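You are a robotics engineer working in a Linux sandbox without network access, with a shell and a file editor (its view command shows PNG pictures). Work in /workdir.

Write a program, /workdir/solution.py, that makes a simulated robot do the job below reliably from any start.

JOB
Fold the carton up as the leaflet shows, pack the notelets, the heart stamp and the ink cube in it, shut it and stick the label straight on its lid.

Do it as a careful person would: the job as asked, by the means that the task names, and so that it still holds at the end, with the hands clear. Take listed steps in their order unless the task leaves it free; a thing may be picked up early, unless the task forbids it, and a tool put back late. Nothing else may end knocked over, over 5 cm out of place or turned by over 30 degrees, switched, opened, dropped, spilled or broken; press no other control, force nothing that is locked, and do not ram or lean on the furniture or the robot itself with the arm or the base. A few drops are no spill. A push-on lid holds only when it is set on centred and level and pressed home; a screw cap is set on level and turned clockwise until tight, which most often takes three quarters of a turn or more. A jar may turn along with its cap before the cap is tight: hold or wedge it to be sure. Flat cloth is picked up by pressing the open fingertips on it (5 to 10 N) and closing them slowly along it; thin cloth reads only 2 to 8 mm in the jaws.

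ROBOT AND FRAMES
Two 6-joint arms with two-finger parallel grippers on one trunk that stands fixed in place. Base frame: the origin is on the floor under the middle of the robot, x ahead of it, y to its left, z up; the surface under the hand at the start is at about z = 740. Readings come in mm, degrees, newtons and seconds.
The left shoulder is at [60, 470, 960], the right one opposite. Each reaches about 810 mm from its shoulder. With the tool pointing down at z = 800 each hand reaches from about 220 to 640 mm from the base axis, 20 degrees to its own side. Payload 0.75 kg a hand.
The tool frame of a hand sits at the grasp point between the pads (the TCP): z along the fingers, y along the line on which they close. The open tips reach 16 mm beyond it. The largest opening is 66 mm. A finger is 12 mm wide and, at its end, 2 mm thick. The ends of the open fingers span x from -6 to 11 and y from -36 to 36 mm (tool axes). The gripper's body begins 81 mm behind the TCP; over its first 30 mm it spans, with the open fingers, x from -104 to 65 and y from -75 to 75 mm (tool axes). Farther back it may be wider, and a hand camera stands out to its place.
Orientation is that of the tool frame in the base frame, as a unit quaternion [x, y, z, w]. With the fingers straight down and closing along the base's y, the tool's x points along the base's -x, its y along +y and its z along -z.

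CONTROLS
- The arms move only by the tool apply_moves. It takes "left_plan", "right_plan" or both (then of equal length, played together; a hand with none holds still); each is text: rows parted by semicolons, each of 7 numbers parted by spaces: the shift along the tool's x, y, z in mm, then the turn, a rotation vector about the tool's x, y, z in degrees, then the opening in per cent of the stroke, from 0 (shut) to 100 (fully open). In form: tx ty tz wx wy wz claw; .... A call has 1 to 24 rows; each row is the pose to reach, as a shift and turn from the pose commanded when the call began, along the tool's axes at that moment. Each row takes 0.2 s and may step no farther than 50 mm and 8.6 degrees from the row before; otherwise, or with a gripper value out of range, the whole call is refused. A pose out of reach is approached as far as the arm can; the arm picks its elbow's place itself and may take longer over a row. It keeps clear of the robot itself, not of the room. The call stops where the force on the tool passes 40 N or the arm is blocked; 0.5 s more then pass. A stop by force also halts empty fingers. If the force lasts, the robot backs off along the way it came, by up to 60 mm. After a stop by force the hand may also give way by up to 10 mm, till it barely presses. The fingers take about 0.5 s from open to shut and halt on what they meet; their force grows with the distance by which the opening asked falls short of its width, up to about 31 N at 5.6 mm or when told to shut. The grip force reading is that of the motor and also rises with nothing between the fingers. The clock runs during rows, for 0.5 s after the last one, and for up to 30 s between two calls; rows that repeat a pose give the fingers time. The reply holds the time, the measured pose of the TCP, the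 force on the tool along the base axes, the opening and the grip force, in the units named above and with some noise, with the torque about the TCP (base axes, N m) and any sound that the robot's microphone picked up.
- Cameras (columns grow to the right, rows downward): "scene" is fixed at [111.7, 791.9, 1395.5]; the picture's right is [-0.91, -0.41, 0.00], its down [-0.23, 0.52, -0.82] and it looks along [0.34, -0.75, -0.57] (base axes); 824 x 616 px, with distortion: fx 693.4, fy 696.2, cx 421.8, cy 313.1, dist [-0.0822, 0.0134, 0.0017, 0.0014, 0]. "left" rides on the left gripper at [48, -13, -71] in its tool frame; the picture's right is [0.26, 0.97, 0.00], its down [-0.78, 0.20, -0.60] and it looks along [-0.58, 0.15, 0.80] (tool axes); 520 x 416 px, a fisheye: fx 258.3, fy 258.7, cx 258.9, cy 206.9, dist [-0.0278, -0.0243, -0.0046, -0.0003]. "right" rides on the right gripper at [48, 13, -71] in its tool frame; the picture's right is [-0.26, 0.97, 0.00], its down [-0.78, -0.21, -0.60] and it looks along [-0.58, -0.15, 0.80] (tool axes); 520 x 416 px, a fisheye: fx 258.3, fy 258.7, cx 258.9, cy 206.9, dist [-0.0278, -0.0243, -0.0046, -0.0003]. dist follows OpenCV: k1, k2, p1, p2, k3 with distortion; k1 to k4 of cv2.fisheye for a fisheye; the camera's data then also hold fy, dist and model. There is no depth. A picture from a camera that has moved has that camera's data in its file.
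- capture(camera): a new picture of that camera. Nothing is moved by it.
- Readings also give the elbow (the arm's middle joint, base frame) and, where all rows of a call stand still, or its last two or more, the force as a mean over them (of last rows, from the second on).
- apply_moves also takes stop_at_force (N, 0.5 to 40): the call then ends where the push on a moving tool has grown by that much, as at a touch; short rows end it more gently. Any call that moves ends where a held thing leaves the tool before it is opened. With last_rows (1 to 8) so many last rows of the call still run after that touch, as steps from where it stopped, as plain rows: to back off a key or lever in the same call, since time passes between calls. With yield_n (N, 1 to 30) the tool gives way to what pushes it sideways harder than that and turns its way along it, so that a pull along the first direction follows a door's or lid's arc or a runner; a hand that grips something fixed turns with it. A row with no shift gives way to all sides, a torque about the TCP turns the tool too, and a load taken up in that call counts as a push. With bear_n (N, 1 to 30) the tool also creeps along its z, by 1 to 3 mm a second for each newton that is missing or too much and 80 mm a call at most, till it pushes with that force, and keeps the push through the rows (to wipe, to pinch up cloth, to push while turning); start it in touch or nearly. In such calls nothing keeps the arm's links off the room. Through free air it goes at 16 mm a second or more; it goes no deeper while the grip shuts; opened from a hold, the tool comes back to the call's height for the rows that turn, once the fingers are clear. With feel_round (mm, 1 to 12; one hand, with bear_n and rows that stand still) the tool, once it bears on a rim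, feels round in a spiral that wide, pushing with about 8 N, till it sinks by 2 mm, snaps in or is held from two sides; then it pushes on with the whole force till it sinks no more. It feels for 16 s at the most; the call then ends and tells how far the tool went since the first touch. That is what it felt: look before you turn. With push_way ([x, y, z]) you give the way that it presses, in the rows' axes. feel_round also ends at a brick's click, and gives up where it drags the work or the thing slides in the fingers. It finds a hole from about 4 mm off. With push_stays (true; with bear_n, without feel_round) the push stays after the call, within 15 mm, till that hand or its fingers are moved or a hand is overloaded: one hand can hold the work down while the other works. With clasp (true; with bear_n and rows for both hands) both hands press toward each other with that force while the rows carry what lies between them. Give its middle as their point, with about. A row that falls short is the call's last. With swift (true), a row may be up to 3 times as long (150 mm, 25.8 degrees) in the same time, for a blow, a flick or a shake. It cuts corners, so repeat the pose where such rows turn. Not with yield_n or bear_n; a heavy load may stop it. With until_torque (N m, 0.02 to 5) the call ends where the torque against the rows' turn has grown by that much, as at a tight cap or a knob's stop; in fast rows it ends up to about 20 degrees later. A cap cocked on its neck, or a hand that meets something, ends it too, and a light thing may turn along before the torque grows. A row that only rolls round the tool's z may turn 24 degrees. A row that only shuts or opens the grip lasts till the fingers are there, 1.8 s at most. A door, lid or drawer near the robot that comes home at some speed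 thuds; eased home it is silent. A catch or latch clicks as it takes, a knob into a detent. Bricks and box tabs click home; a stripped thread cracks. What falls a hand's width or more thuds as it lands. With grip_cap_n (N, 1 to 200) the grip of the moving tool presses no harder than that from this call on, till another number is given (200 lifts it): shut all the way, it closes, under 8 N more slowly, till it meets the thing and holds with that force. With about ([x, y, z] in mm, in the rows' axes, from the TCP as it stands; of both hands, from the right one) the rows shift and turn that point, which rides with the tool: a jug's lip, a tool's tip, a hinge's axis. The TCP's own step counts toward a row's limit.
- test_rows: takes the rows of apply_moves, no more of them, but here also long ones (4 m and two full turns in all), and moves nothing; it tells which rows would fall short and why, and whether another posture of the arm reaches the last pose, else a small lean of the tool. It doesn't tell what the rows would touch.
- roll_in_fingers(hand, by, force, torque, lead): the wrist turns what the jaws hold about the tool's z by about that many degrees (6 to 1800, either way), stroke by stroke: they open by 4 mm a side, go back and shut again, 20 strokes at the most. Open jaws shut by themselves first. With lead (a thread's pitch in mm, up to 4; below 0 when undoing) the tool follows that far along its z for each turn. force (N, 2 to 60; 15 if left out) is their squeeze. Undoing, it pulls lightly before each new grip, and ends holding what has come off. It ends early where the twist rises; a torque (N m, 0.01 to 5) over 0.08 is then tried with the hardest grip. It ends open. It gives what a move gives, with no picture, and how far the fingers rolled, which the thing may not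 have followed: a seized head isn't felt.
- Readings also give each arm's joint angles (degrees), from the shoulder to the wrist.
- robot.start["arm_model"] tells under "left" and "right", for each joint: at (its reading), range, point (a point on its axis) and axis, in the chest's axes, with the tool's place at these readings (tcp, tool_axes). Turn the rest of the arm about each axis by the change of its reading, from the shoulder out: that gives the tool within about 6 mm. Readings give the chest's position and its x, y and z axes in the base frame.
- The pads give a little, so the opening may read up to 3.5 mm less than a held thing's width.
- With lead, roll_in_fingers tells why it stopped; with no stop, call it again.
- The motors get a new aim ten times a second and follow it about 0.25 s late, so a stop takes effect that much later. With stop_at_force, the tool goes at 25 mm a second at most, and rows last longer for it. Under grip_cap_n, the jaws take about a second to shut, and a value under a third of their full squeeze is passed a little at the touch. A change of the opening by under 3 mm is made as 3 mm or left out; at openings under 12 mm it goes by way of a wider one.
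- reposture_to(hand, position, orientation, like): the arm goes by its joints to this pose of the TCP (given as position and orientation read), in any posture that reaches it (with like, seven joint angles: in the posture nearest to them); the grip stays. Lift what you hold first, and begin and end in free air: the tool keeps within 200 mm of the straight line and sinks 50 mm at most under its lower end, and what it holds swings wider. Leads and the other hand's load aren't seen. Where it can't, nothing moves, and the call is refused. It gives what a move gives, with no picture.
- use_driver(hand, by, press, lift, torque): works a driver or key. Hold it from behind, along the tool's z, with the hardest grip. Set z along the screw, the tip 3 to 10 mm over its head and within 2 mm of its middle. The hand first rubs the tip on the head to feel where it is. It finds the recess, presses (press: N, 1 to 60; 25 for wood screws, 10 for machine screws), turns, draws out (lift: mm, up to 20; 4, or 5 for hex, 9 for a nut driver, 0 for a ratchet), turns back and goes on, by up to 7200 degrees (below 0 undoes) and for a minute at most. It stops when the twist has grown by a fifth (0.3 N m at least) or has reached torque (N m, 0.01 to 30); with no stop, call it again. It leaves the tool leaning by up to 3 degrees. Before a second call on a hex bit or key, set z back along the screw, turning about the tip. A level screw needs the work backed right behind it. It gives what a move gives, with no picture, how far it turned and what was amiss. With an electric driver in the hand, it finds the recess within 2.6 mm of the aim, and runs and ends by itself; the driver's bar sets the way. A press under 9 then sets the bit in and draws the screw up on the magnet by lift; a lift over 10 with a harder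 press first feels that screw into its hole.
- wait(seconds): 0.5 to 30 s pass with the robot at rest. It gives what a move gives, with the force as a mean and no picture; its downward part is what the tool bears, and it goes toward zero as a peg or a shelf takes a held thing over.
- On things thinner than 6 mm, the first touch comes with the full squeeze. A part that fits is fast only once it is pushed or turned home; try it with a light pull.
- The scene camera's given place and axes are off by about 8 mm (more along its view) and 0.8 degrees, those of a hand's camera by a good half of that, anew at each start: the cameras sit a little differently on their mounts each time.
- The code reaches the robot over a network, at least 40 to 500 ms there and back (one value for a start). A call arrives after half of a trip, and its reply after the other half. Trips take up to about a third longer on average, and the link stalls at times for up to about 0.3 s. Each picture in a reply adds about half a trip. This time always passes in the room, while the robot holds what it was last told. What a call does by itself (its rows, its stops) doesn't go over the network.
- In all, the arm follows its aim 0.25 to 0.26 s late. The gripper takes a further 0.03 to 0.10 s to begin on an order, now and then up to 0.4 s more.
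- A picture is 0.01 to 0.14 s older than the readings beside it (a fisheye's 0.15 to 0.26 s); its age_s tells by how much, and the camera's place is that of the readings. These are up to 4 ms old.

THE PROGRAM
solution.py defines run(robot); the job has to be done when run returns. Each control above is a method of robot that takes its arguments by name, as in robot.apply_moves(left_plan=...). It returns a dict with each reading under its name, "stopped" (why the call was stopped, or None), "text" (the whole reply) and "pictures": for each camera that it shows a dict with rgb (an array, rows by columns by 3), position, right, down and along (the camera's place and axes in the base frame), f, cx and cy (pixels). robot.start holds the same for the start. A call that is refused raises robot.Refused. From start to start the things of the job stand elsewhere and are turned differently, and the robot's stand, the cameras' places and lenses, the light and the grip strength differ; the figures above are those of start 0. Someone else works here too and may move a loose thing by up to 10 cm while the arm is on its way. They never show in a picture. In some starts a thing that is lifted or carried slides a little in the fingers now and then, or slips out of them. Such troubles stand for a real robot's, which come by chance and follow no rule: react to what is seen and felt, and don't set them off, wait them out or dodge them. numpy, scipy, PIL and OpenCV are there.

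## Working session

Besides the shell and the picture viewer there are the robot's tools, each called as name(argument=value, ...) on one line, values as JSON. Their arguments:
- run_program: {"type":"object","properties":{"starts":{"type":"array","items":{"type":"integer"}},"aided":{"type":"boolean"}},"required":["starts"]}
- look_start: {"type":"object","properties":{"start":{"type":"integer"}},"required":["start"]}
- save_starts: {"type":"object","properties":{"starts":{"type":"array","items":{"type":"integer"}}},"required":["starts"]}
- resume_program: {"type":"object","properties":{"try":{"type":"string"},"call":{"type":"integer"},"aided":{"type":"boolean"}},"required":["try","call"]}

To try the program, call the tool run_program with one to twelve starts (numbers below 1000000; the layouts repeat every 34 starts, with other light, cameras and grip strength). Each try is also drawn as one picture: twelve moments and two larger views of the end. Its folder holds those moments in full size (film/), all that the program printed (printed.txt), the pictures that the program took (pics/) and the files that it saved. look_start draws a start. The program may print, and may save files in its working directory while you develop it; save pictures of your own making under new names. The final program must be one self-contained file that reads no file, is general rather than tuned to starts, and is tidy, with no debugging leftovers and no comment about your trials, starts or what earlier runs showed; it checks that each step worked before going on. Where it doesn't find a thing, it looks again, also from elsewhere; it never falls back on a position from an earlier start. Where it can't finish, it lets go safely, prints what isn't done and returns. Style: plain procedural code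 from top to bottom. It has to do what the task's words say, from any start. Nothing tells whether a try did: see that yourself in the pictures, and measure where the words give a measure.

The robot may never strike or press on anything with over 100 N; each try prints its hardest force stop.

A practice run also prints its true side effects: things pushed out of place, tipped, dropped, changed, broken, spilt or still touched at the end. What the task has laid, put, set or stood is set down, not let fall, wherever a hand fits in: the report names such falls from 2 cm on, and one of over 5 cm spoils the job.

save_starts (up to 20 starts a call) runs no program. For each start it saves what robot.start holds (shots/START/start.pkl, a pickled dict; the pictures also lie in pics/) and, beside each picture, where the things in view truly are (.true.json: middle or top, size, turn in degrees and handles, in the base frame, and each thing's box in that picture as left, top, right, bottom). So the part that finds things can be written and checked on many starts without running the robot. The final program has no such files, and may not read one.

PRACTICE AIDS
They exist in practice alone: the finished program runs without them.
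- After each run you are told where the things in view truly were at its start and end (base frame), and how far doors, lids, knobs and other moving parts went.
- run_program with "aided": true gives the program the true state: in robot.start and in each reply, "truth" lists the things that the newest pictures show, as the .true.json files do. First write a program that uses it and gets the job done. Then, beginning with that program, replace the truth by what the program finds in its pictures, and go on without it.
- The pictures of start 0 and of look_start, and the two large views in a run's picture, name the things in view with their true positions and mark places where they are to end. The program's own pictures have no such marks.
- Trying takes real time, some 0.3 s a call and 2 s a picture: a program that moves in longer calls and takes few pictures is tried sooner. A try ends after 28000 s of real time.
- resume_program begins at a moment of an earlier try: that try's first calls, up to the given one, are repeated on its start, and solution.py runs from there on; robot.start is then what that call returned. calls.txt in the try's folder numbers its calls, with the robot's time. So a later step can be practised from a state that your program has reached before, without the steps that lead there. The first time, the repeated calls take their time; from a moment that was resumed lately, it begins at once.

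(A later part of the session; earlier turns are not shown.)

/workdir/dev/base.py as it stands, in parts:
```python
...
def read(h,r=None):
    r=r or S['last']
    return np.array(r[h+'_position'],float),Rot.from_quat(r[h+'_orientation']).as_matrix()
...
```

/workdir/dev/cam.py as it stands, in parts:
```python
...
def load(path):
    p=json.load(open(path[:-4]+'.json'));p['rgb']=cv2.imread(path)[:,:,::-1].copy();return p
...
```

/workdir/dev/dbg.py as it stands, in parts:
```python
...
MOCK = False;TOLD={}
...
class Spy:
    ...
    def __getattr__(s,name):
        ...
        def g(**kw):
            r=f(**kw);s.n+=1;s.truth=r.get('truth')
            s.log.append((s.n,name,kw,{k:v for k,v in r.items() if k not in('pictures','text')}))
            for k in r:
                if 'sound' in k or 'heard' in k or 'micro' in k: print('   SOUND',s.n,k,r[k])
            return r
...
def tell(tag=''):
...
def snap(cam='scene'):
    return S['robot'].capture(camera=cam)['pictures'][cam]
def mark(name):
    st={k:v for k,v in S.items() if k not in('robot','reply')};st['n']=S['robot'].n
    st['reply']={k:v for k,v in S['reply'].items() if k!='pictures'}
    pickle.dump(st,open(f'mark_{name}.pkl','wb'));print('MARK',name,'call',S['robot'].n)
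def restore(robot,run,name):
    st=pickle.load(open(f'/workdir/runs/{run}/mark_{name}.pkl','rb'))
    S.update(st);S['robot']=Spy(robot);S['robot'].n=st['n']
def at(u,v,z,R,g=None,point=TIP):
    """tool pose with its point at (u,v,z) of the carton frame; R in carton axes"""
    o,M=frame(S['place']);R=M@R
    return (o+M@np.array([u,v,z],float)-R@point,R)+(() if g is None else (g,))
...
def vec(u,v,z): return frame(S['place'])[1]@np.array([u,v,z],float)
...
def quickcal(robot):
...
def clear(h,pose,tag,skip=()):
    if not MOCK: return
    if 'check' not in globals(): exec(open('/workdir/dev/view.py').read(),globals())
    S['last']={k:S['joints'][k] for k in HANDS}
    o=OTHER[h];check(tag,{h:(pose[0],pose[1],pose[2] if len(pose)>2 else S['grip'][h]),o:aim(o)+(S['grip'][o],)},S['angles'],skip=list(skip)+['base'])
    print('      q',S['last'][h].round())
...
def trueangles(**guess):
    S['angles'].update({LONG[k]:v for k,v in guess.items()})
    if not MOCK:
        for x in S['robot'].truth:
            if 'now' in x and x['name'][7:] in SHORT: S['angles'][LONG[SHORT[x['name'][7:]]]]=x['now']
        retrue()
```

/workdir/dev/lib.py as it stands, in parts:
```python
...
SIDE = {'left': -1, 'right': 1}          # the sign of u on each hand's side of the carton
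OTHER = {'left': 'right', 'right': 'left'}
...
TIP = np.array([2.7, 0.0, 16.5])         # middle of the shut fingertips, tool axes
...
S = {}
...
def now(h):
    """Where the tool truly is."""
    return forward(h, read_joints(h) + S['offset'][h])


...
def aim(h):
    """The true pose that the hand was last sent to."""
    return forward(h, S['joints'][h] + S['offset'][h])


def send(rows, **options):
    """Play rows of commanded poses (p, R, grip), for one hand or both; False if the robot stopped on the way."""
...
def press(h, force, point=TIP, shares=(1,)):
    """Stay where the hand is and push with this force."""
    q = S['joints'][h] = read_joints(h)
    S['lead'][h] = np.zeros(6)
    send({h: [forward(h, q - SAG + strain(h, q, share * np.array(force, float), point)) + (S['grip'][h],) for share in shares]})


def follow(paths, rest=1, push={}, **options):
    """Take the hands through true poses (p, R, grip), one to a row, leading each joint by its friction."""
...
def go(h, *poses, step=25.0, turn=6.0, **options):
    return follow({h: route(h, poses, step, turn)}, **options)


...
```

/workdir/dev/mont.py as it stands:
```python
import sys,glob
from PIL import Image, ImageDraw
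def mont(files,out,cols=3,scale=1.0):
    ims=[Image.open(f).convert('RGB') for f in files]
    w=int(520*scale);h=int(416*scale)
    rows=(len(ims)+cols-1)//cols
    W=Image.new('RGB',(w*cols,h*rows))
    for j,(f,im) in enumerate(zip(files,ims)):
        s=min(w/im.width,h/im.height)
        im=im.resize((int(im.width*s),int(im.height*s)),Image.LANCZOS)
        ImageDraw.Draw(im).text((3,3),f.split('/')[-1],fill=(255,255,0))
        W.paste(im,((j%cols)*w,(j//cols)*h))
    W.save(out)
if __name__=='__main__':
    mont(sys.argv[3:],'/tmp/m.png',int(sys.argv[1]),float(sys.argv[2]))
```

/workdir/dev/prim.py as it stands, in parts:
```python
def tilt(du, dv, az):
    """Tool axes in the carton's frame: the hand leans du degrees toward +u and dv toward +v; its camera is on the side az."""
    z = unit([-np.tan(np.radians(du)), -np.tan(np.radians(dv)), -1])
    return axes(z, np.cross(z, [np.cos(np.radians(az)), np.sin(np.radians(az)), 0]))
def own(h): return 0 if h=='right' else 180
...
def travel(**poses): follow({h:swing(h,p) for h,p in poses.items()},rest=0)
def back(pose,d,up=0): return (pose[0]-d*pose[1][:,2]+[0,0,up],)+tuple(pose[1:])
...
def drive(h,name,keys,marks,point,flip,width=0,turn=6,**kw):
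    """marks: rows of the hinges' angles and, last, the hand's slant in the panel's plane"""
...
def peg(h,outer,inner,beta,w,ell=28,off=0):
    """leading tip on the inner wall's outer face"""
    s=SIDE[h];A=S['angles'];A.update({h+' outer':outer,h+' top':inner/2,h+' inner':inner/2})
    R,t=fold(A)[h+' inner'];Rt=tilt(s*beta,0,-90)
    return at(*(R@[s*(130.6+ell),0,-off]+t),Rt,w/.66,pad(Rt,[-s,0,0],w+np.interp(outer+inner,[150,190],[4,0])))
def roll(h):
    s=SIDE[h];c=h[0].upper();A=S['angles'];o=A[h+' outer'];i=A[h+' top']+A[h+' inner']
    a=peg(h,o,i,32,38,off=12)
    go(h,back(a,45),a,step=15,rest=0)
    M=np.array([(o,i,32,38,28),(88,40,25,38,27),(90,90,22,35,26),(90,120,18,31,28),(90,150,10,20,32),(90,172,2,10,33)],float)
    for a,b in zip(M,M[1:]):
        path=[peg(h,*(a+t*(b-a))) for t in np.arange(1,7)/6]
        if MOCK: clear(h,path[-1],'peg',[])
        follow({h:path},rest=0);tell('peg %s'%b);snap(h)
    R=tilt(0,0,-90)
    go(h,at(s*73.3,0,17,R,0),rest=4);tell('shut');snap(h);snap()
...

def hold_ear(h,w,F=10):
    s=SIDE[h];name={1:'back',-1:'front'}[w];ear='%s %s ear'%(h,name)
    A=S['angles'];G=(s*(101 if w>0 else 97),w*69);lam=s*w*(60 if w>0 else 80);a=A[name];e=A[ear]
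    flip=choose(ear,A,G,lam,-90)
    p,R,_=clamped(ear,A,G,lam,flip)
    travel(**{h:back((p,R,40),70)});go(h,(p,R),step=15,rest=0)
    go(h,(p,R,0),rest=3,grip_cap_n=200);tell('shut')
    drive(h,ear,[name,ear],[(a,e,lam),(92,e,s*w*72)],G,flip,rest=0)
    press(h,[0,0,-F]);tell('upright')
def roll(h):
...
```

resume_program(try="023_start11", call=195, aided=true)

```text
start 11: the program ran to its end; ended at 463 s after 43 calls; force stops 0; side effects: stationery box left back ear is still touched; stationery box right side is still touched; stationery box right inner is still touched; stationery box flap is still touched; picture: runs/025_start11/film.png
truly, at the start (base frame, mm): carton middle [362.0, 33.0, 741.0], turned -90.0 degrees; notelets middle [407.0, -319.0, 755.0], turned -87.0 degrees; carton inside top [366.0, 33.0, 742.0], turned -90.0 degrees; heart stamp middle [497.0, -330.0, 757.0], turned -98.0 degrees; ink cube middle [577.0, -316.0, 755.0], turned -85.0 degrees; label middle [378.0, 384.0, 815.0], turned -123.0 degrees; carton left outer wall middle [362.0, 134.0, 741.0], turned to -0.0 degrees (shut 90.0, open 0.0); carton left front ear middle [292.0, 126.0, 741.0], turned to -0.0 degrees (shut 90.0, open 0.0); carton left wall top middle [362.0, 162.0, 741.0], turned to -0.0 degrees (shut 90.0, open 0.0); carton front wall middle [291.0, 33.0, 741.0], turned to 0.0 degrees (shut 90.0, open 0.0); carton left inner wall middle [362.0, 188.0, 741.0], turned to -0.0 degrees (shut 90.0, open 0.0); carton left back ear middle [431.0, 126.0, 741.0], turned to 0.0 degrees (shut 90.0, open 0.0); carton back wall middle [433.0, 33.0, 741.0], turned to -0.0 degrees (shut 90.0, open 0.0); carton right front ear middle [292.0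, -60.0, 741.0], turned to -0.0 degrees (shut 90.0, open 0.0); carton left lid wing middle [504.0, 119.0, 741.0], turned to 0.0 degrees (shut 90.0, open 0.0); carton right outer wall middle [362.0, -68.0, 741.0], turned to -0.0 degrees (shut 90.0, open 0.0)
truly, at the end (base frame, mm): carton middle [360.0, 13.0, 743.0], turned -94.0 degrees; notelets middle [407.0, -319.0, 755.0], turned -87.0 degrees; carton inside top [364.0, 13.0, 744.0], turned -94.0 degrees; heart stamp middle [497.0, -330.0, 757.0], turned -98.0 degrees; ink cube middle [577.0, -316.0, 755.0], turned -85.0 degrees; label middle [378.0, 384.0, 815.0], turned -123.0 degrees; carton right inner wall middle [356.0, -58.0, 773.0], turned to 108.8 degrees (shut 90.0, open 0.0); carton right outer wall middle [356.0, -62.0, 771.0], turned to 89.6 degrees (shut 90.0, open 0.0); carton right wall top middle [356.0, -59.0, 796.0], turned to 71.6 degrees (shut 90.0, open 0.0); carton left back ear middle [397.0, 91.0, 767.0], turned to 72.1 degrees (shut 90.0, open 0.0); carton right back ear middle [387.0, -62.0, 772.0], turned to 89.3 degrees (shut 90.0, open 0.0); carton right front ear middle [318.0, -57.0, 775.0], turned to 89.2 degrees (shut 90.0, open 0.0); carton left outer wall middle [366.0, 114.0, 741.0], turned to 1.8 degrees (shut 90.0, open 0.0); carton left front ear middle [326.0, 96.0, 770.0], turned to 69.0 degrees (shut 90.0, open 0.0); carton left wall top middle [368.0, 141.0, 741.0], turned to 0.9 degrees (shut 90.0, open 0.0); carton left lid wing middle [431.0, 97.0, 835.0], turned to 0.4 degrees (shut 90.0, open 0.0)
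truly, parts that move: carton left outer wall turns from 90 (shut) to 0 (open) degrees: -0 at the start, -0.2 to 1.8 on the way, 1.8 at the end; carton left front ear turns from 90 (shut) to 0 (open) degrees: -0 at the start, -4.1 to 119.9 on the way, 69 at the end; carton left wall top turns from 90 (shut) to 0 (open) degrees: -0 at the start, -0.1 to 1.9 on the way, 0.9 at the end; carton front wall turns from 90 (shut) to 0 (open) degrees: 0 at the start, 0 to 80.3 on the way, 65.3 at the end; carton left inner wall turns from 90 (shut) to 0 (open) degrees: -0 at the start, -0.1 to -0 on the way, -0 at the end; carton left back ear turns from 90 (shut) to 0 (open) degrees: 0 at the start, 0 to 120.1 on the way, 72.1 at the end; carton back wall turns from 90 (shut) to 0 (open) degrees: -0 at the start, -0.1 to 79.3 on the way, 79.3 at the end; carton right front ear turns from 90 (shut) to 0 (open) degrees: -0 at the start, -1.2 to 119.9 on the way, 89.2 at the end
closed out [180.2   1.9  -0.8] in [122.7   1.8   0.6] w 57.5 gf 8.5 [1.1, 0.0]
roll out [174.3   0.5  23.6] in [128.5  -0.7   1. ] w 51.0 gf 8.8 [5.0, 25.5]
[203] pinched | Lfe=69 Rbe=67 Rfe=66 Rin=11 | [363  12 741] -93 t0 | R[159.3   1.5  90.3] e[-0.7 -1.   0.4] w66
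[212] shut | B=55 F=70 Lbe=69 Rin=31 Rout=8 Rtop=12 | [362  11 741] -93 t0 | L[-14.1  -0.6   3.1] e[-0.5 -1.5 -2.9] w0 R[145.9  -2.9  29.2] e[-1.4 -2.9  2.4] w1
[216] held | B=52 F=65 Rbe=91 Rfe=92 Rin=6 Rout=91 Rtop=-1 | [362  11 741] -93 t0 | L[-14.3  -0.7   2.9] e[-0.7 -1.6 -3.2] w0 R[72.9 -3.  79.7] e[ 2.7 -3.  -5.1] w1
[219] free | Rbe=69 Rfe=69 Rin=13 Rtop=1 | [362  11 741] -93 t0 | L[-15.2  -0.    2.9] e[-0.7 -1.6 -3.2] w0
MARK up call 222
[225] shut |  | [362  10 742] -93 t1 | L[-83.3  40.2  34. ] e[-0.1  0.  -0.8] w1
[227] upright | B=79 Lbe=73 | [358  14 741] -96 t0 | L[-83.9  23.   27.3] e[-0.8 -0.4 -0.4] w1
MARK held call 227
[229] peg [88. 40. 25. 38. 28.] | Rbe=90 Rin=20 Rtop=6 | [358  14 741] -96 t0 | L[-84.2  22.7  27.3] e[-1.1 -0.8 -0.4] w1 R[78.9  0.9 71.8] e[0.6 0.9 2.7] w38
[230] peg [90. 90. 22. 39. 30.] | Rfe=90 Rin=34 Rtop=45 | [358  14 741] -96 t0 | L[-84.3  22.6  27.3] e[-1.2 -0.9 -0.4] w1 R[61.3  1.8 51.4] e[0.5 1.8 3.9] w38
[231] peg [ 90. 120.  18.  36.  33.] | Rin=44 Rtop=70 | [358  14 741] -96 t0 | L[-84.2  22.6  27.3] e[-1.1 -0.9 -0.4] w1 R[58.5  1.5 36.2] e[-1.1  1.5  4.4] w35
[232] peg [ 90. 145.  12.  26.  36.] | Rin=74 | [358  15 741] -96 t0 | L[-84.4  22.3  27.3] e[-1.3 -1.1 -0.4] w1 R[60.7  1.1 24.6] e[-1.7  1.1  4.1] w26
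[233] peg [ 90. 165.   6.  14.  36.] | Rin=103 Rout=89 Rtop=67 | [358  15 741] -96 t0 | L[-84.7  22.3  27.2] e[-1.6 -1.1 -0.5] w1 R[67.4  1.3 18.8] e[-0.4  1.3  2.7] w13
[235] shut | Rin=109 Rtop=72 | [360  13 743] -94 t2 | L[-85.3  22.5  27.3] e[-2.2 -1.  -0.4] w1 R[70.2  6.1 23. ] e[-2.8  6.1  6. ] w6
MARK roll call 237
[238] 5 s |  | [360  13 743] -94 t2 | L[-85.3  22.3  27.2] e[-2.2 -1.2 -0.5] w1 R[70.3  6.6 23. ] e[-2.7  6.6  6. ] w6
```

```bash
cd /workdir; ls; ls start0 start0/pics; ls dev; ls /tmp/*.png | head -30
```

```text
dev
pics
runs
shots
solution.py
start0
start0:
pics

start0/pics:
000_left.json
000_left.png
000_right.json
000_right.png
000_scene.json
000_scene.png
b
base.py
cal1.py
cal2.py
cal3.py
cam.py
dbg.py
e1.py
e10.py
e11.py
e12.py
e2.py
e3.py
e4.py
e5.py
e6.py
e7.py
e8.py
e9.py
fing.py
geo.py
geo1.py
geo2.py
kin.py
lib.py
mock.py
mont.py
ov.py
plat.py
prim.py
top.py
trk.py
view.py
/tmp/leaf.png
/tmp/m.png
/tmp/sheet0.png
/tmp/sheet1.png
/tmp/sheet2.png
```

```bash
cd /workdir; ls runs/025_start11/pics | tail; cd runs/025_start11/pics; python3 /workdir/dev/mont.py 2 1.0 $(ls *.png | tail -4); tail -30 ../calls.txt | cut -c1-250
```

```text
256_scene.json
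256_scene.png
263_left.json
263_left.png
276_right.json
276_right.png
278_right.json
278_right.png
279_scene.json
279_scene.png
209 407.6 s apply_moves
210 409.0 s apply_moves
211 411.4 s apply_moves
212 413.6 s apply_moves
213 417.9 s apply_moves
214 418.0 s capture
215 418.2 s capture
216 423.8 s wait
217 425.9 s apply_moves
218 427.3 s apply_moves
219 428.3 s apply_moves
220 429.1 s apply_moves
221 431.0 s apply_moves
222 431.1 s capture
223 436.4 s apply_moves
224 438.0 s apply_moves
225 439.6 s apply_moves
226 441.8 s apply_moves
227 442.6 s apply_moves
228 445.1 s apply_moves
229 447.1 s apply_moves
230 448.9 s apply_moves
231 451.3 s apply_moves
232 453.1 s apply_moves
233 454.9 s apply_moves
234 455.1 s capture
235 456.9 s apply_moves
236 457.0 s capture
237 457.2 s capture
238 462.9 s wait
```

View /tmp/m.png

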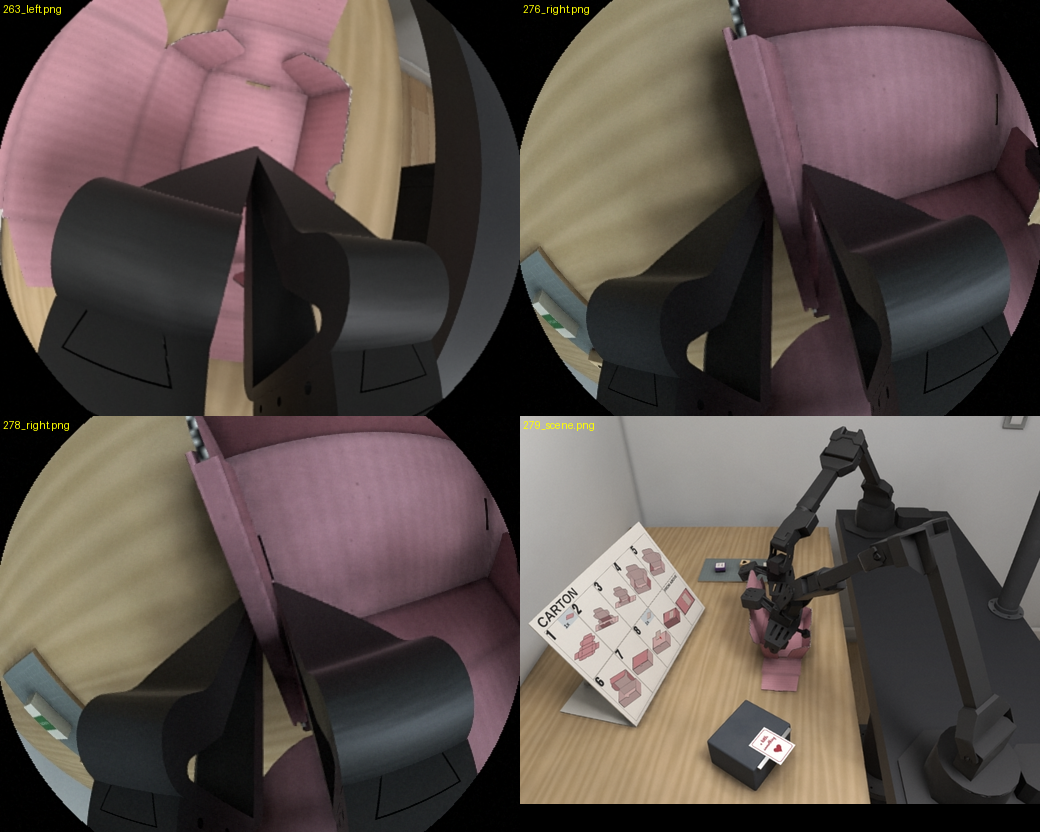

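View /workdir/runs/025_start11/film.png

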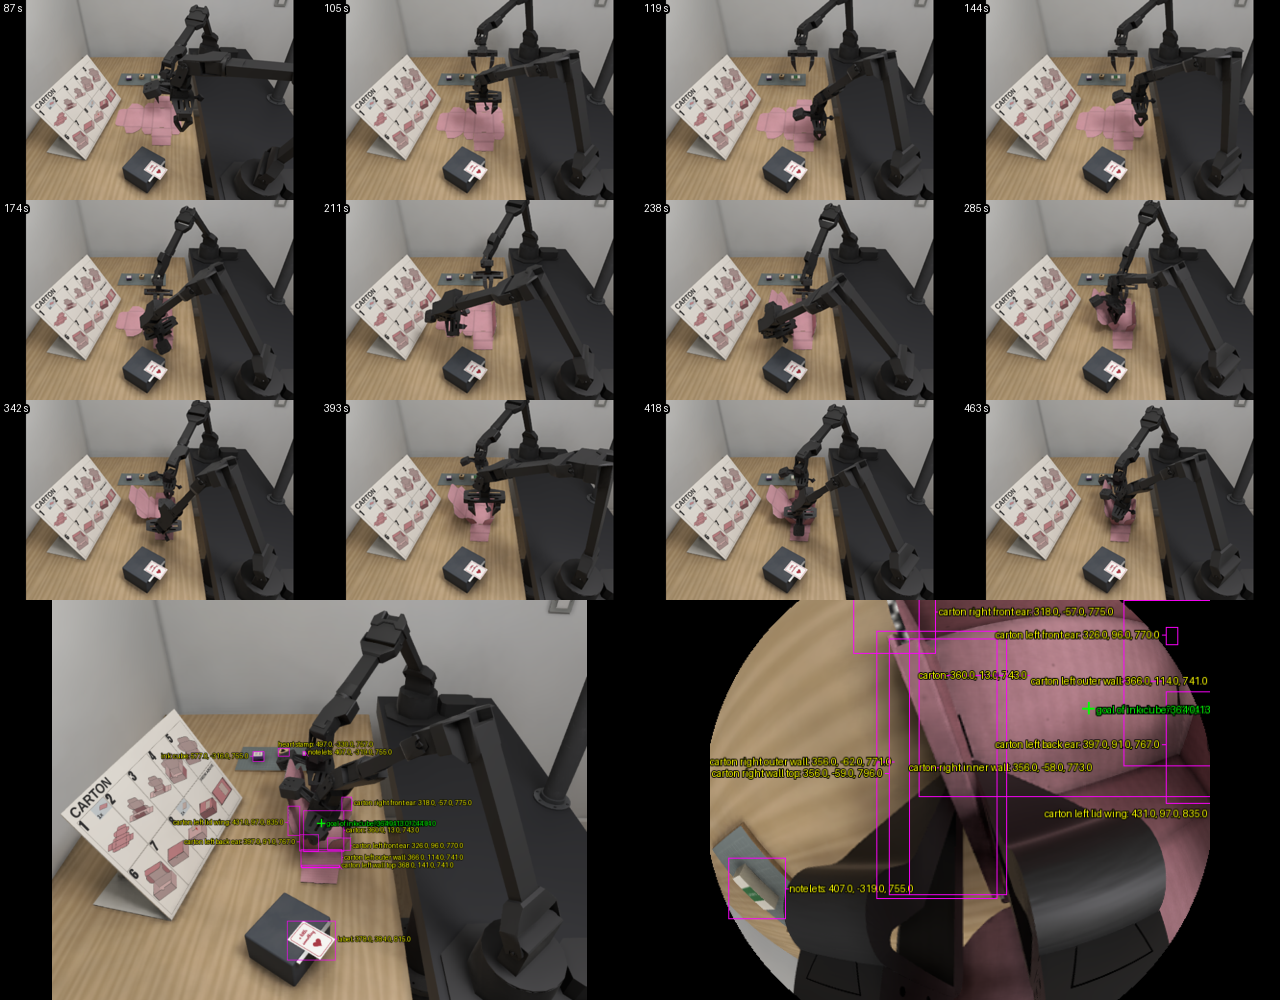

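```bash
cd /workdir; python3 -c "
import pickle
st=pickle.load(open('runs/025_start11/mark_roll.pkl','rb'))
for k,v in st['reply'].items():
    if k!='truth': print(k,v)
for t in st['reply']['truth']:
    if 'right' in t['name'] or t['name']=='carton': print(t)
"; grep -rh -i "sound\|click\|thud" runs/*/printed.txt | head; cat dev/view.py dev/mock.py
```

```text
stopped None
text time: 456.9
left_position: [389.4, 99.2, 784.4]
left_orientation: [0.164, 0.973, -0.033, 0.161]
left_ft_force: [0.0, 0.4, 4.0]
left_mean force: [-0.43, -0.38, 4.67]
left_moment: [-0.89, -0.63, 0.06]
left_width: 1.4
left_grip_force: 33.0
left_joint angles: [52.2, 34.1, 0.0, 98.2, -18.0, 32.7, 47.0]
left_elbow: [193.0, 298.0, 1175.1]
right_position: [364.0, -55.7, 778.8]
right_orientation: [0.043, 0.999, 0.018, 0.014]
right_ft_force: [-3.9, -6.7, 0.9]
right_mean force: [-3.74, -6.62, 2.36]
right_moment: [1.34, 0.39, -0.43]
right_width: 5.8
right_grip_force: 32.9
right_joint angles: [53.8, 43.6, 0.0, 78.2, -0.1, 55.7, 58.7]
right_elbow: [208.2, -268.0, 1136.1]
right joints allow a turn about the tool's z of: [110.0, -230.0]
chest position: [-0.1, -0.1, 960.0]
chest axes: [[1.0, 0.0, 0.0], [0.0, 1.0, 0.0], [0.0, 0.0, 1.0]]
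time 456.9
left_position [389.4, 99.2, 784.4]
left_orientation [0.164, 0.973, -0.033, 0.161]
left_ft_force [0.0, 0.4, 4.0]
left_mean force [-0.43, -0.38, 4.67]
left_moment [-0.89, -0.63, 0.06]
left_width 1.4
left_grip_force 33.0
left_joint angles [52.2, 34.1, 0.0, 98.2, -18.0, 32.7, 47.0]
left_elbow [193.0, 298.0, 1175.1]
right_position [364.0, -55.7, 778.8]
right_orientation [0.043, 0.999, 0.018, 0.014]
right_ft_force [-3.9, -6.7, 0.9]
right_mean force [-3.74, -6.62, 2.36]
right_moment [1.34, 0.39, -0.43]
right_width 5.8
right_grip_force 32.9
right_joint angles [53.8, 43.6, 0.0, 78.2, -0.1, 55.7, 58.7]
right_elbow [208.2, -268.0, 1136.1]
right joints allow a turn about the tool's z of [110.0, -230.0]
chest position [-0.1, -0.1, 960.0]
chest axes [[1.0, 0.0, 0.0], [0.0, 1.0, 0.0], [0.0, 0.0, 1.0]]
{'name': 'carton', 'centre': [360.0, 13.0, 743.0], 'size': [151.0, 92.0, 2.0], 'yaw': -94.0, 'tilt': 2, 'foot_top_z': [740.0, 747.0]}
{'name': 'carton right inner wall', 'centre': [355.0, -57.0, 773.0], 'handles': [[355.0, -58.0, 756.0]], 'moves': 'turns', 'axis': [-1.0, 0.07, 0.01], 'pivot': [356.0, -57.0, 797.0], 'now': 108.8, 'shut_open': [90.0, 0.0]}
{'name': 'carton right outer wall', 'centre': [355.0, -62.0, 771.0], 'moves': 'turns', 'axis': [-1.0, 0.07, 0.01], 'pivot': [355.0, -62.0, 746.0], 'now': 89.6, 'shut_open': [90.0, 0.0]}
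{'name': 'carton right wall top', 'centre': [355.0, -59.0, 796.0], 'moves': 'turns', 'axis': [-1.0, 0.07, 0.01], 'pivot': [355.0, -61.0, 796.0], 'now': 71.6, 'shut_open': [90.0, 0.0]}
{'name': 'carton right back ear', 'centre': [386.0, -61.0, 772.0], 'handles': [[371.0, -61.0, 771.0]], 'moves': 'turns', 'axis': [-0.19, -0.02, -0.98], 'pivot': [406.0, -63.0, 770.0], 'now': 89.3, 'shut_open': [90.0, 0.0]}
{'name': 'carton right front ear', 'centre': [317.0, -57.0, 775.0], 'handles': [[332.0, -58.0, 778.0]], 'moves': 'turns', 'axis': [-0.42, 0.05, 0.91], 'pivot': [298.0, -55.0, 769.0], 'now': 89.2, 'shut_open': [90.0, 0.0]}
# offline: clearance report and pictures of planned poses
def arm_balls(h,p,R,g):
    q,miss=inverse(h,p,R,np.array([50,30,80,0,60,0.]) if 'last' not in S or h not in S['last'] else S['last'][h])
    if miss>1 or margin(h,q)<0:
        for roll in (0,120,-120):
            q,miss=inverse(h,p,R,np.array([50,30,80,0,60,roll*1.]))
            if miss<1 and margin(h,q)>0: break
    S.setdefault('last',{})[h]=q
    B=hand_balls(h,g*.66);B=np.c_[B[:,:3]@R.T+p,B[:,3]]
    m=S['model'][h];Rr,t=np.eye(3),np.zeros(3);pts=[]
    for point,axis,turn in zip(m['point'],m['axis'],np.radians(q-m['at'])):
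        pts.append(Rr@point+t);r=cv2.Rodrigues(axis*turn)[0];t=t+Rr@(point-r@point);Rr=Rr@r
    A=[np.r_[pts[4]+(pts[2]-pts[4])*k,36] for k in np.linspace(0,1,8)]
    return np.vstack([B,A]),q,miss
def check(tag,poses,angles,draw=None,skip=()):
    o,M=frame(S['place']);F=fold(angles);out=tag;balls={}
    for h,(p,R,g) in poses.items():
        B,q,miss=arm_balls(h,p,R,g);balls[h]=B
        plat=(np.hypot(np.maximum(B[:,0]-180,0),np.maximum(B[:,2]-833,0))-B[:,3]).min()
        out+=' | %s lim %.0f%s plat %.0f table %.0f'%(h[0].upper(),margin(h,q),' MISS' if miss>1 else '',plat,(B[B[:,3]>9,2]-B[B[:,3]>9,3]).min()-740)
        for n in PANELS:
            X=(SKIN[n]@F[n][0].T+F[n][1])@M.T+o
            d=(np.linalg.norm(X[:,None]-B[None,:,:3],axis=2)-B[:,3]).min()
            if d<6 and n not in skip: out+=' %s:%.0f'%(n,d)
    if len(balls)==2:
        a,b=balls.values();out+=' | hands %.0f'%(np.linalg.norm(a[:,None,:3]-b[None,:,:3],axis=2)-a[:,None,3]-b[None,:,3]).min()
    print(out)
    if draw is not None:
        ims=[]
        for V in (np.array([[1,0,0],[0,0,1],[0,-1,0.]]),np.array([[1,0,0],[0,1,0],[0,0,1.]]),np.array([[0,1,0],[0,0,1],[1,0,0.]])):
            im=np.full((330,500,3),255,'uint8');items=[];c=np.array([250,300 if V[1,2] else 200])
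            px=lambda X:(c+(X@V.T)[...,:2]*[1,-1]).astype('int32')
            for n in PANELS:
                X=np.c_[np.array(PANELS[n][3],float),np.full(len(PANELS[n][3]),.75)]@F[n][0].T+F[n][1];items.append(((X@V[2]).mean(),X,None))
            for h,B in balls.items():
                for b in B: X=M.T@(b[:3]-o);items.append((X@V[2],X,(b[3],h)))
            for d,X,r in sorted(items,key=lambda i:i[0]):
                if r is None: cv2.fillPoly(im,[px(X)],(200,180,250));cv2.polylines(im,[px(X)],True,(80,0,160))
                else: cv2.circle(im,tuple(px(X).tolist()),int(r[0]),(160,90,40) if r[1]=='left' else (40,120,40),1)
            ims.append(im)
        cv2.putText(ims[0],tag,(5,15),0,.5,(0,0,0));draw.append(np.hstack(ims))
def offline(n,place):
    import types
    begin(types.SimpleNamespace(start=pickle.load(open(f'/workdir/shots/{n}/start.pkl','rb'))));S['place']=np.array(place,float)
def show(ims): cv2.imwrite('/tmp/m.png',np.vstack(ims))
"""kinematic stand-in for the robot: catches code errors and reach problems"""
import sys,pickle,json,glob,os,importlib.util,numpy as np
from scipy.spatial.transform import Rotation as Rot
class Refused(Exception): pass
class Mock:
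    Refused=Refused
    def __init__(s,n,mod):
        s.start=pickle.load(open(f'/workdir/shots/{n}/start.pkl','rb'));s.mod=mod
        T={}
        for f in glob.glob(f'/workdir/shots/{n}/pics/*.true.json'):
            j=json.load(open(f));j=j['things'] if isinstance(j,dict) and 'things' in j else j
            for t in j: T[t['name']]=t
        s.truth=list(T.values());s.start['truth']=s.truth
        s.state={k:v for k,v in s.start.items() if k not in('pictures','arm_model')};s.t=0;s.calls=0;s.margin={}
    def reply(s):
        s.calls+=1
        return dict(s.state,stopped=None,text='',truth=s.truth,time=s.t)
    def apply_moves(s,**kw):
        n=0
        for h in('left','right'):
            if h+'_plan' not in kw: continue
            rows=np.array([[float(v) for v in r.split()] for r in kw[h+'_plan'].split(';')]);n=len(rows)
            assert 1<=n<=24
            p0=np.array(s.state[h+'_position']);R0=Rot.from_quat(s.state[h+'_orientation']);pp,RR=p0,R0
            q=np.array(s.state[h+'_joint angles'])[s.mod.JOINTS]
            for r in rows:
                p=p0+R0.apply(r[:3]);R=R0*Rot.from_rotvec(r[3:6],degrees=True)
                if np.linalg.norm(p-pp)>50.01 or np.degrees((RR.inv()*R).magnitude())>8.6: raise Refused('step')
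                assert 0<=r[6]<=100
                pp,RR=p,R;q,miss=s.mod.inverse(h,p,R.as_matrix(),q)
            s.state[h+'_position']=list(p);s.state[h+'_orientation']=list(R.as_quat());s.state[h+'_width']=r[6]*.66
            s.state[h+'_joint angles']=list(np.insert(q,2,0))
        s.t+=n*.2+.8
        return s.reply()
    def wait(s,seconds): s.t+=seconds;return s.reply()
    def capture(s,camera):
        pic=dict(s.start['pictures'][camera])
        if camera!='scene':
            c,Rc=s.mod.S['given mount'][camera];p=np.array(s.state[camera+'_position']);R=Rot.from_quat(s.state[camera+'_orientation']).as_matrix()
            pic['position']=list(p+R@c);pic['right'],pic['down'],pic['along']=[list(v) for v in (R@Rc).T]
        s.t+=.4;s.calls+=1
        return dict(pictures={camera:pic},truth=s.truth)
if __name__=='__main__':
    os.makedirs('/tmp/mock',exist_ok=True);os.chdir('/tmp/mock')
    for n in sys.argv[1:]:
        spec=importlib.util.spec_from_file_location('sol','/workdir/solution.py');mod=importlib.util.module_from_spec(spec);spec.loader.exec_module(mod)
        mod.MOCK=True;mod.strain=lambda *a:0;mod.STICK=mod.STICK*0;mod.SAG=mod.SAG*0
        m=Mock(n,mod);mod.run(m);print('start',n,'time %.0f calls %d'%(m.t,m.calls))
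```

```bash
cd /workdir/dev; python3 - <<'E'
s=open('dbg.py').read()
s=s.replace("""                if 'sound' in k or 'heard' in k or 'micro' in k: print('   SOUND',s.n,k,r[k])""",
"""                if not k.startswith(('left_','right_','chest','left joints','right joints')) and k not in('stopped','text','time','truth','pictures'): print('   NOTE',s.n,k,r[k])""")
open('dbg.py','w').write(s)
s=open('prim.py').read()
s=s.replace("drive(h,ear,[name,ear],[(a,e,lam),(92,e,s*w*72)],G,flip,rest=0)","drive(h,ear,[name,ear],[(a,e,lam),(91,e,lam)],G,flip,rest=0)")
s=s.replace("def hold_ear(h,w,F=10):","def hold_ear(h,w,F=6):")
s+='''
def push_front(h,F=8):
    s=SIDE[h];R=tilt(s*35,-10,own(OTHER[h]))
    travel(**{h:at(s*60,-85,110,R,0)});go(h,at(s*25,-84,38,R),step=20,rest=0)
    clear(h,aim(h),'before push')
    go(h,at(s*25,-64,38,R),step=6,rest=0);tell('push')
    go(h,at(s*25,-52,38,R),step=4,rest=0,push={h:(vec(0,F/2,0),TIP)});tell('push')
    clear(h,aim(h),'pushed')
    go(h,at(s*25,-52,38,R),step=4,rest=2,push={h:(vec(0,F,0),TIP)});tell('push')
'''
open('prim.py','w').write(s)
E
cat > e13.py <<'E'
def run(robot):
    if MOCK: quickcal(robot);S['place']=np.array([362,11,-93.]);globals()['retrue']=lambda:0;S['angles']={};trueangles(F=65,B=52,Lfe=69,Lbe=69,Rfe=69,Rbe=69,Rout=52,Rtop=1,Rin=13);travel(right=back(peg('right',52,14,32,38,off=12),45))
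    else: restore(robot,'025_start11','up')
    hold_ear('left',1);snap('left');trueangles();mark('held')
    roll('right');mark('roll')
    p,R=aim('left');go('left',(p,R,30),rest=2);go('left',back((p,R),70),rest=0);snap('left');tell('released')
    press('right',[0,0,-15],shares=(.5,1));trueangles();mark('released')
    push_front('left');snap('left');snap('right');tell('pushed');mark('pushed')
    send({'right':[S['command']['right']+(0,)]*3},grip_cap_n=8);tell('light');print(S['reply']['right_grip_force'])
    p,R=now('right')
    follow({'right':[(p-[0,0,d],R,0) for d in (2,4,6,8)]},push={'right':([0,0,-18],TIP)});tell('slid');snap('right')
    send({'right':[S['command']['right']+(0,)]*4},grip_cap_n=200);tell('full');mark('full')
    press('right',[0,0,0]);send({'right':[S['command']['right']+(60,)]*5});snap('right');tell('open')
E
./b e13.py 11 30
```

```text
[29] peg [90. 90. 22. 39. 30.] |  | [362  33 741] -90 t0 | L[-83.3  19.8  23.3] e[ 0.  0. -0.] w0 R[60.8 -0.  47.5] e[ 0. -0.  0.] w39
peg | R lim 33 plat 120 table 68 right back ear:4 right outer:2 right inner:2 | L lim 37 plat 105 table 57 left back ear:0 | hands 59
      q [50. 37. 91. 17. 38. 40.]
[30] peg [ 90. 120.  18.  36.  33.] |  | [362  33 741] -90 t0 | L[-83.3  19.8  23.3] e[ 0.  0. -0.] w0 R[59.6 -0.  31.8] e[ 0. -0.  0.] w36
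peg | R lim 30 plat 118 table 63 right back ear:2 right outer:1 right inner:2 | L lim 37 plat 105 table 57 left back ear:0 | hands 46
      q [51. 40. 87. 10. 44. 48.]
[31] peg [ 90. 145.  12.  26.  36.] |  | [362  33 741] -90 t0 | L[-83.3  19.8  23.3] e[ 0.  0. -0.] w0 R[62.5 -0.  20.5] e[ 0. -0.  0.] w26
peg | R lim 28 plat 118 table 62 tuck:4 right back ear:3 right outer:1 right top:3 right inner:1 | L lim 37 plat 105 table 57 left back ear:0 | hands 38
      q [52. 42. 82.  4. 50. 53.]
[32] peg [ 90. 165.   6.  14.  36.] |  | [362  33 741] -90 t0 | L[-83.3  19.8  23.3] e[ 0.  0. -0.] w0 R[67.8 -0.  16.1] e[ 0. -0.  0.] w14
[34] shut |  | [362  33 741] -90 t0 | L[-83.3  19.8  23.3] e[ 0.  0. -0.] w0 R[73. -0. 17.] e[ 0. -0.  0.] w0
MARK roll call 36
[39] released |  | [362  33 741] -90 t0 | L[-95.8 -13.9  83.3] e[-0. -0.  0.] w20 R[73. -0. 17.] e[ 0. -0.  0.] w0
MARK released call 40
before push | L lim 43 plat 20 table 70 | R lim 26 plat 118 table 65 lid:5 tuck:-4 right outer:-3 right top:-2 right inner:-3 | hands 65
      q [ 57.  27. 117.  80.  13.  65.]
[44] push |  | [362  33 741] -90 t0 | L[-25. -64.  38.] e[ 0.  0. -0.] w0 R[73. -0. 17.] e[-0.  0.  0.] w0
[45] push |  | [362  33 741] -90 t0 | L[-25. -52.  38.] e[ 0.  0. -0.] w0 R[73. -0. 17.] e[-0.  0.  0.] w0
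pushed | L lim 40 plat 48 table 69 front:6 | R lim 26 plat 118 table 65 lid:5 tuck:-4 right outer:-3 right top:-2 right inner:-3 | hands 42
      q [ 53.  30. 113.  76.  15.  66.]
[46] push |  | [362  33 741] -90 t0 | L[-25. -52.  38.] e[ 0.  0. -0.] w0 R[73. -0. 17.] e[-0.  0.  0.] w0
[48] pushed |  | [362  33 741] -90 t0 | L[-25. -52.  38.] e[ 0.  0. -0.] w0 R[73. -0. 17.] e[-0.  0.  0.] w0
MARK pushed call 48
[49] light |  | [362  33 741] -90 t0 | L[-25. -52.  38.] e[ 0.  0. -0.] w0 R[73. -0. 17.] e[-0.  0.  0.] w0
0.1
[50] slid |  | [362  33 741] -90 t0 | L[-25. -52.  38.] e[ 0.  0. -0.] w0 R[73. -0.  9.] e[ 0. -0.  0.] w0
[52] full |  | [362  33 741] -90 t0 | L[-25. -52.  38.] e[ 0.  0. -0.] w0 R[73. -0.  9.] e[ 0. -0.  0.] w0
MARK full call 52
[55] open |  | [362  33 741] -90 t0 | L[-25. -52.  38.] e[ 0.  0. -0.] w0 R[73. -0.  9.] e[0. 0. 0.] w40
start 11 time 89 calls 55
```

```bash
cd /workdir/dev; sed -i 's/Rt=tilt(s\*beta,0,-90)/Rt=tilt(s*beta,-8,-90)/; s/^    R=tilt(0,0,-90)$/    R=tilt(0,-8,-90)/' prim.py; ./b e13.py 11 60 | grep -v "^\[" | head -40
```

```text
calibration [0. 0. 0. 0. 0. 0. 0. 0. 0. 0. 0. 0. 0. 0. 0. 0. 0. 0. 0. 0. 0. 0. 0. 0. 0. 0. 0.] 0
MARK cal call 19
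left back ear [ 91.  69. -60.] | L lim 37 plat 105 table 57 | R lim 53 plat 120 table 114 | hands 186
      q [ 56.  33. 108. -52.  20.  78.]
MARK held call 26
peg | R lim 43 plat 118 table 98 right inner:1 | L lim 37 plat 105 table 57 left back ear:0 | hands 94
      q [ 49.  27. 105.  21.  26.  37.]
peg | R lim 38 plat 111 table 78 right outer:4 right inner:1 | L lim 37 plat 105 table 57 left back ear:0 | hands 69
      q [52. 32. 99. 14. 27. 45.]
peg | R lim 35 plat 107 table 66 right back ear:5 right outer:2 right inner:1 | L lim 37 plat 105 table 57 left back ear:0 | hands 53
      q [53. 35. 96.  7. 30. 51.]
peg | R lim 32 plat 105 table 60 right front ear:5 right back ear:3 right outer:1 right inner:2 | L lim 37 plat 105 table 57 left back ear:0 | hands 40
      q [54. 38. 92. -0. 36. 58.]
peg | R lim 30 plat 104 table 60 tuck:2 right front ear:4 right back ear:5 right outer:0 right top:3 right inner:1 | L lim 37 plat 105 table 57 left back ear:0 | hands 32
      q [55. 40. 87. -5. 43. 62.]
MARK roll call 36
MARK released call 40
before push | L lim 43 plat 20 table 70 | R lim 28 plat 105 table 63 lid:6 tuck:-4 right outer:-3 right top:-2 right inner:-3 | hands 53
      q [ 57.  27. 117.  80.  13.  65.]
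pushed | L lim 40 plat 48 table 69 front:6 | R lim 28 plat 105 table 63 lid:6 tuck:-4 right outer:-3 right top:-2 right inner:-3 | hands 34
      q [ 53.  30. 113.  76.  15.  66.]
MARK pushed call 48
0.1
MARK full call 52
start 11 time 90 calls 55
```

resume_program(try="025_start11", call=222, aided=true)

```text
start 11: the program ran to its end; ended at 479 s after 34 calls; force stops 0; side effects: stationery box front is still touched; stationery box flap is still touched; stationery box right inner is still touched; picture: runs/026_start11/film.png
truly, at the start (base frame, mm): carton middle [362.0, 33.0, 741.0], turned -90.0 degrees; notelets middle [407.0, -319.0, 755.0], turned -87.0 degrees; carton inside top [366.0, 33.0, 742.0], turned -90.0 degrees; heart stamp middle [497.0, -330.0, 757.0], turned -98.0 degrees; ink cube middle [577.0, -316.0, 755.0], turned -85.0 degrees; label middle [378.0, 384.0, 815.0], turned -123.0 degrees; carton left outer wall middle [362.0, 134.0, 741.0], turned to -0.0 degrees (shut 90.0, open 0.0); carton left front ear middle [292.0, 126.0, 741.0], turned to -0.0 degrees (shut 90.0, open 0.0); carton left wall top middle [362.0, 162.0, 741.0], turned to -0.0 degrees (shut 90.0, open 0.0); carton front wall middle [291.0, 33.0, 741.0], turned to 0.0 degrees (shut 90.0, open 0.0); carton left inner wall middle [362.0, 188.0, 741.0], turned to -0.0 degrees (shut 90.0, open 0.0); carton left back ear middle [431.0, 126.0, 741.0], turned to 0.0 degrees (shut 90.0, open 0.0); carton back wall middle [433.0, 33.0, 741.0], turned to -0.0 degrees (shut 90.0, open 0.0); carton right front ear middle [292.0, -60.0, 741.0], turned to -0.0 degrees (shut 90.0, open 0.0); carton left lid wing middle [504.0, 119.0, 741.0],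 turned to 0.0 degrees (shut 90.0, open 0.0); carton right outer wall middle [362.0, -68.0, 741.0], turned to -0.0 degrees (shut 90.0, open 0.0)
truly, at the end (base frame, mm): carton middle [397.0, -5.0, 747.0], turned -101.0 degrees; notelets middle [407.0, -319.0, 755.0], turned -87.0 degrees; carton inside top [401.0, -6.0, 748.0], turned -101.0 degrees; heart stamp middle [497.0, -330.0, 757.0], turned -98.0 degrees; ink cube middle [577.0, -316.0, 755.0], turned -85.0 degrees; label middle [378.0, 384.0, 815.0], turned -123.0 degrees; carton right back ear middle [411.0, -81.0, 777.0], turned to 89.7 degrees (shut 90.0, open 0.0); carton right front ear middle [354.0, -74.0, 778.0], turned to 77.2 degrees (shut 90.0, open 0.0); carton left front ear middle [383.0, 81.0, 765.0], turned to 69.0 degrees (shut 90.0, open 0.0); carton right outer wall middle [378.0, -104.0, 747.0], turned to -18.1 degrees (shut 90.0, open 0.0); carton right inner wall middle [376.0, -112.0, 755.0], turned to 154.0 degrees (shut 90.0, open 0.0); carton front wall middle [350.0, 6.0, 772.0], turned to 85.7 degrees (shut 90.0, open 0.0); carton back wall middle [444.0, -12.0, 772.0], turned to 86.4 degrees (shut 90.0, open 0.0); carton right lid wing middle [429.0, -91.0, 850.0], turned to 1.1 degrees (shut 90.0, open 0.0); carton left outer wall middle [416.0, 93.0, 741.0], turned to 4.7 degrees (shut 90.0, open 0.0); carton left back ear middle [442.0, 71.0, 765.0], turned to 65.3 degrees (shut 90.0, open 0.0)
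truly, parts that move: carton left outer wall turns from 90 (shut) to 0 (open) degrees: -0 at the start, -0 to 4.7 on the way, 4.7 at the end; carton left front ear turns from 90 (shut) to 0 (open) degrees: -0 at the start, -0 to 69.2 on the way, 69 at the end; carton left wall top turns from 90 (shut) to 0 (open) degrees: -0 at the start, -0 to 1.3 on the way, 0.9 at the end; carton front wall turns from 90 (shut) to 0 (open) degrees: 0 at the start, 0 to 85.7 on the way, 85.7 at the end; carton left inner wall turns from 90 (shut) to 0 (open) degrees: -0 at the start, -0 to -0 on the way, -0 at the end; carton left back ear turns from 90 (shut) to 0 (open) degrees: 0 at the start, 0 to 69.4 on the way, 65.3 at the end; carton back wall turns from 90 (shut) to 0 (open) degrees: -0 at the start, -0 to 89.9 on the way, 86.4 at the end; carton right front ear turns from 90 (shut) to 0 (open) degrees: -0 at the start, -0 to 139.8 on the way, 77.2 at the end
8
[230] peg [88. 40. 25. 38. 28.] | Lbe=67 Rbe=80 Rfe=69 Rin=92 Rtop=12 | [367   9 742] -90 t1 | L[-85.1  20.1  25.2] e[-1.2 -0.1 -0.2] w1 R[80.7  1.2 71.4] e[2.3 1.2 2.3] w38
[231] peg [90. 90. 22. 39. 30.] | Rbe=85 Rfe=91 Rin=110 | [368   9 741] -90 t0 | L[-85.2  20.2  25.5] e[-1.3 -0.   0.1] w1 R[56.1  1.8 59.2] e[-4.6  1.8 11.7] w37
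[232] peg [ 90. 120.  18.  36.  33.] | Rbe=125 Rfe=106 Rtop=10 | [368  10 741] -90 t0 | L[-86.3  20.7  25.2] e[-2.4  0.5 -0.2] w1 R[48.   2.3 57.9] e[-11.6   2.3  26.1] w37
[233] peg [ 90. 145.  12.  26.  36.] | Rbe=167 Rfe=140 Rout=64 | [368  10 741] -90 t0 | L[-86.4  20.8  25.3] e[-2.5  0.6 -0.1] w1 R[39.3  1.9 51.2] e[-23.2   1.9  30.8] w26
[234] peg [ 90. 165.   6.  14.  36.] | Rbe=90 Rfe=87 Rin=156 Rout=28 | [368  10 741] -90 t0 | L[-86.2  20.6  25.3] e[-2.4  0.3 -0.1] w1 R[68.1  1.4 18.4] e[0.4 1.4 2.3] w16
   NOTE 235 taken 
[236] shut | Rin=150 Rout=11 Rtop=6 | [371   9 742] -88 t1 | L[-86.7  20.8  25.3] e[-2.8  0.5 -0.1] w1 R[75.9  5.9 20.7] e[2.9 5.9 3.7] w1
   NOTE 237 taken 
   NOTE 238 taken 
MARK roll call 238
   NOTE 241 taken 
[241] released |  | [365  13 742] -87 t1 | L[-96.8 -11.2  87. ] e[0.6 1.7 1.4] w20 R[72.4  1.6 20.5] e[-0.6  1.6  3.5] w1
MARK released call 242
[245] push | B=86 F=71 Rfe=81 Rout=-0 | [365  12 741] -87 t0 | L[-23.  -69.2  41. ] e[ 1.8 -5.3  2.8] w0 R[81.2 -1.9 16.2] e[ 5.   0.6 -4.3] w1
[246] push | Rin=153 Rtop=2 | [378   8 741] -92 t0 | L[-23.9 -51.7  41.3] e[1.  0.3 3.3] w0 R[85.5  3.8 16.6] e[ 9.4  6.3 -3.9] w0
[247] push | F=73 Rfe=76 Rout=-6 | [390   9 743] -98 t2 | L[-31.5 -32.6  42.2] e[-6.6 19.3  4.1] w0 R[85.   7.2 18.8] e[ 8.9  9.8 -1.7] w0
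   NOTE 248 taken 
   NOTE 249 taken 
[249] pushed |  | [390   9 743] -98 t2 | L[-31.5 -32.6  42.2] e[-6.6 19.3  4.1] w0 R[85.   7.2 18.8] e[ 8.9  9.8 -1.7] w0
MARK pushed call 249
[250] light |  | [390   9 743] -98 t2 | L[-31.8 -32.   42.3] e[-6.9 20.   4.2] w0 R[85.1  7.3 18.8] e[ 8.9  9.9 -1.7] w0
32.0
[251] slid | Rfe=79 Rout=-2 | [394   7 742] -100 t0 | L[-35.2 -26.7  41.7] e[-10.2  25.3   3.6] w0 R[84.5  9.5 15.6] e[-0.5  2.2  4.8] w0
   NOTE 252 taken 
[253] full | Rin=155 | [394   7 741] -100 t0 | L[-35.2 -26.6  41.6] e[-10.2  25.4   3.5] w0 R[84.5  9.7 15.2] e[-0.5  2.4  4.4] w0
MARK full call 253
   NOTE 256 taken 
[256] open | F=86 Lout=5 Rout=-18 | [397  -5 747] -101 t5 | JOINTS [ 50.  29. 113.  76.  10.  72.] [ 55.  29. 113.  76.  12.  73.] L[-45.6  -8.   41.6] e[-20.7  44.    3.6] w0 R[80.5 15.7 23.7] e[-4.1  6.   8.5] w39
```

```bash
cd /workdir/runs/026_start11; head -12 printed.txt; cd pics; ls | tail -16; python3 /workdir/dev/mont.py 3 0.8 $(ls *.png | tail -9 | head -3)
```

```text
[225] shut | B=51 Lbe=69 Lfe=69 Rin=13 | [362  10 741] -93 t1 | L[-82.7  41.3  35.5] e[0.5 1.2 0.7] w1
[227] upright | B=90 | [366   9 741] -91 t0 | L[-83.8  20.7  25.2] e[-0.5 -0.4 -0.2] w1
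   NOTE 228 taken 
MARK held call 228
[230] peg [88. 40. 25. 38. 28.] | Lbe=67 Rbe=80 Rfe=69 Rin=92 Rtop=12 | [367   9 742] -90 t1 | L[-85.1  20.1  25.2] e[-1.2 -0.1 -0.2] w1 R[80.7  1.2 71.4] e[2.3 1.2 2.3] w38
[231] peg [90. 90. 22. 39. 30.] | Rbe=85 Rfe=91 Rin=110 | [368   9 741] -90 t0 | L[-85.2  20.2  25.5] e[-1.3 -0.   0.1] w1 R[56.1  1.8 59.2] e[-4.6  1.8 11.7] w37
[232] peg [ 90. 120.  18.  36.  33.] | Rbe=125 Rfe=106 Rtop=10 | [368  10 741] -90 t0 | L[-86.3  20.7  25.2] e[-2.4  0.5 -0.2] w1 R[48.   2.3 57.9] e[-11.6   2.3  26.1] w37
[233] peg [ 90. 145.  12.  26.  36.] | Rbe=167 Rfe=140 Rout=64 | [368  10 741] -90 t0 | L[-86.4  20.8  25.3] e[-2.5  0.6 -0.1] w1 R[39.3  1.9 51.2] e[-23.2   1.9  30.8] w26
[234] peg [ 90. 165.   6.  14.  36.] | Rbe=90 Rfe=87 Rin=156 Rout=28 | [368  10 741] -90 t0 | L[-86.2  20.6  25.3] e[-2.4  0.3 -0.1] w1 R[68.1  1.4 18.4] e[0.4 1.4 2.3] w16
   NOTE 235 taken 
[236] shut | Rin=150 Rout=11 Rtop=6 | [371   9 742] -88 t1 | L[-86.7  20.8  25.3] e[-2.8  0.5 -0.1] w1 R[75.9  5.9 20.7] e[2.9 5.9 3.7] w1
   NOTE 237 taken 
279_right.json
279_right.png
281_right.json
281_right.png
282_scene.json
282_scene.png
285_left.json
285_left.png
292_left.json
292_left.png
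293_right.json
293_right.png
296_right.json
296_right.png
300_right.json
300_right.png
```

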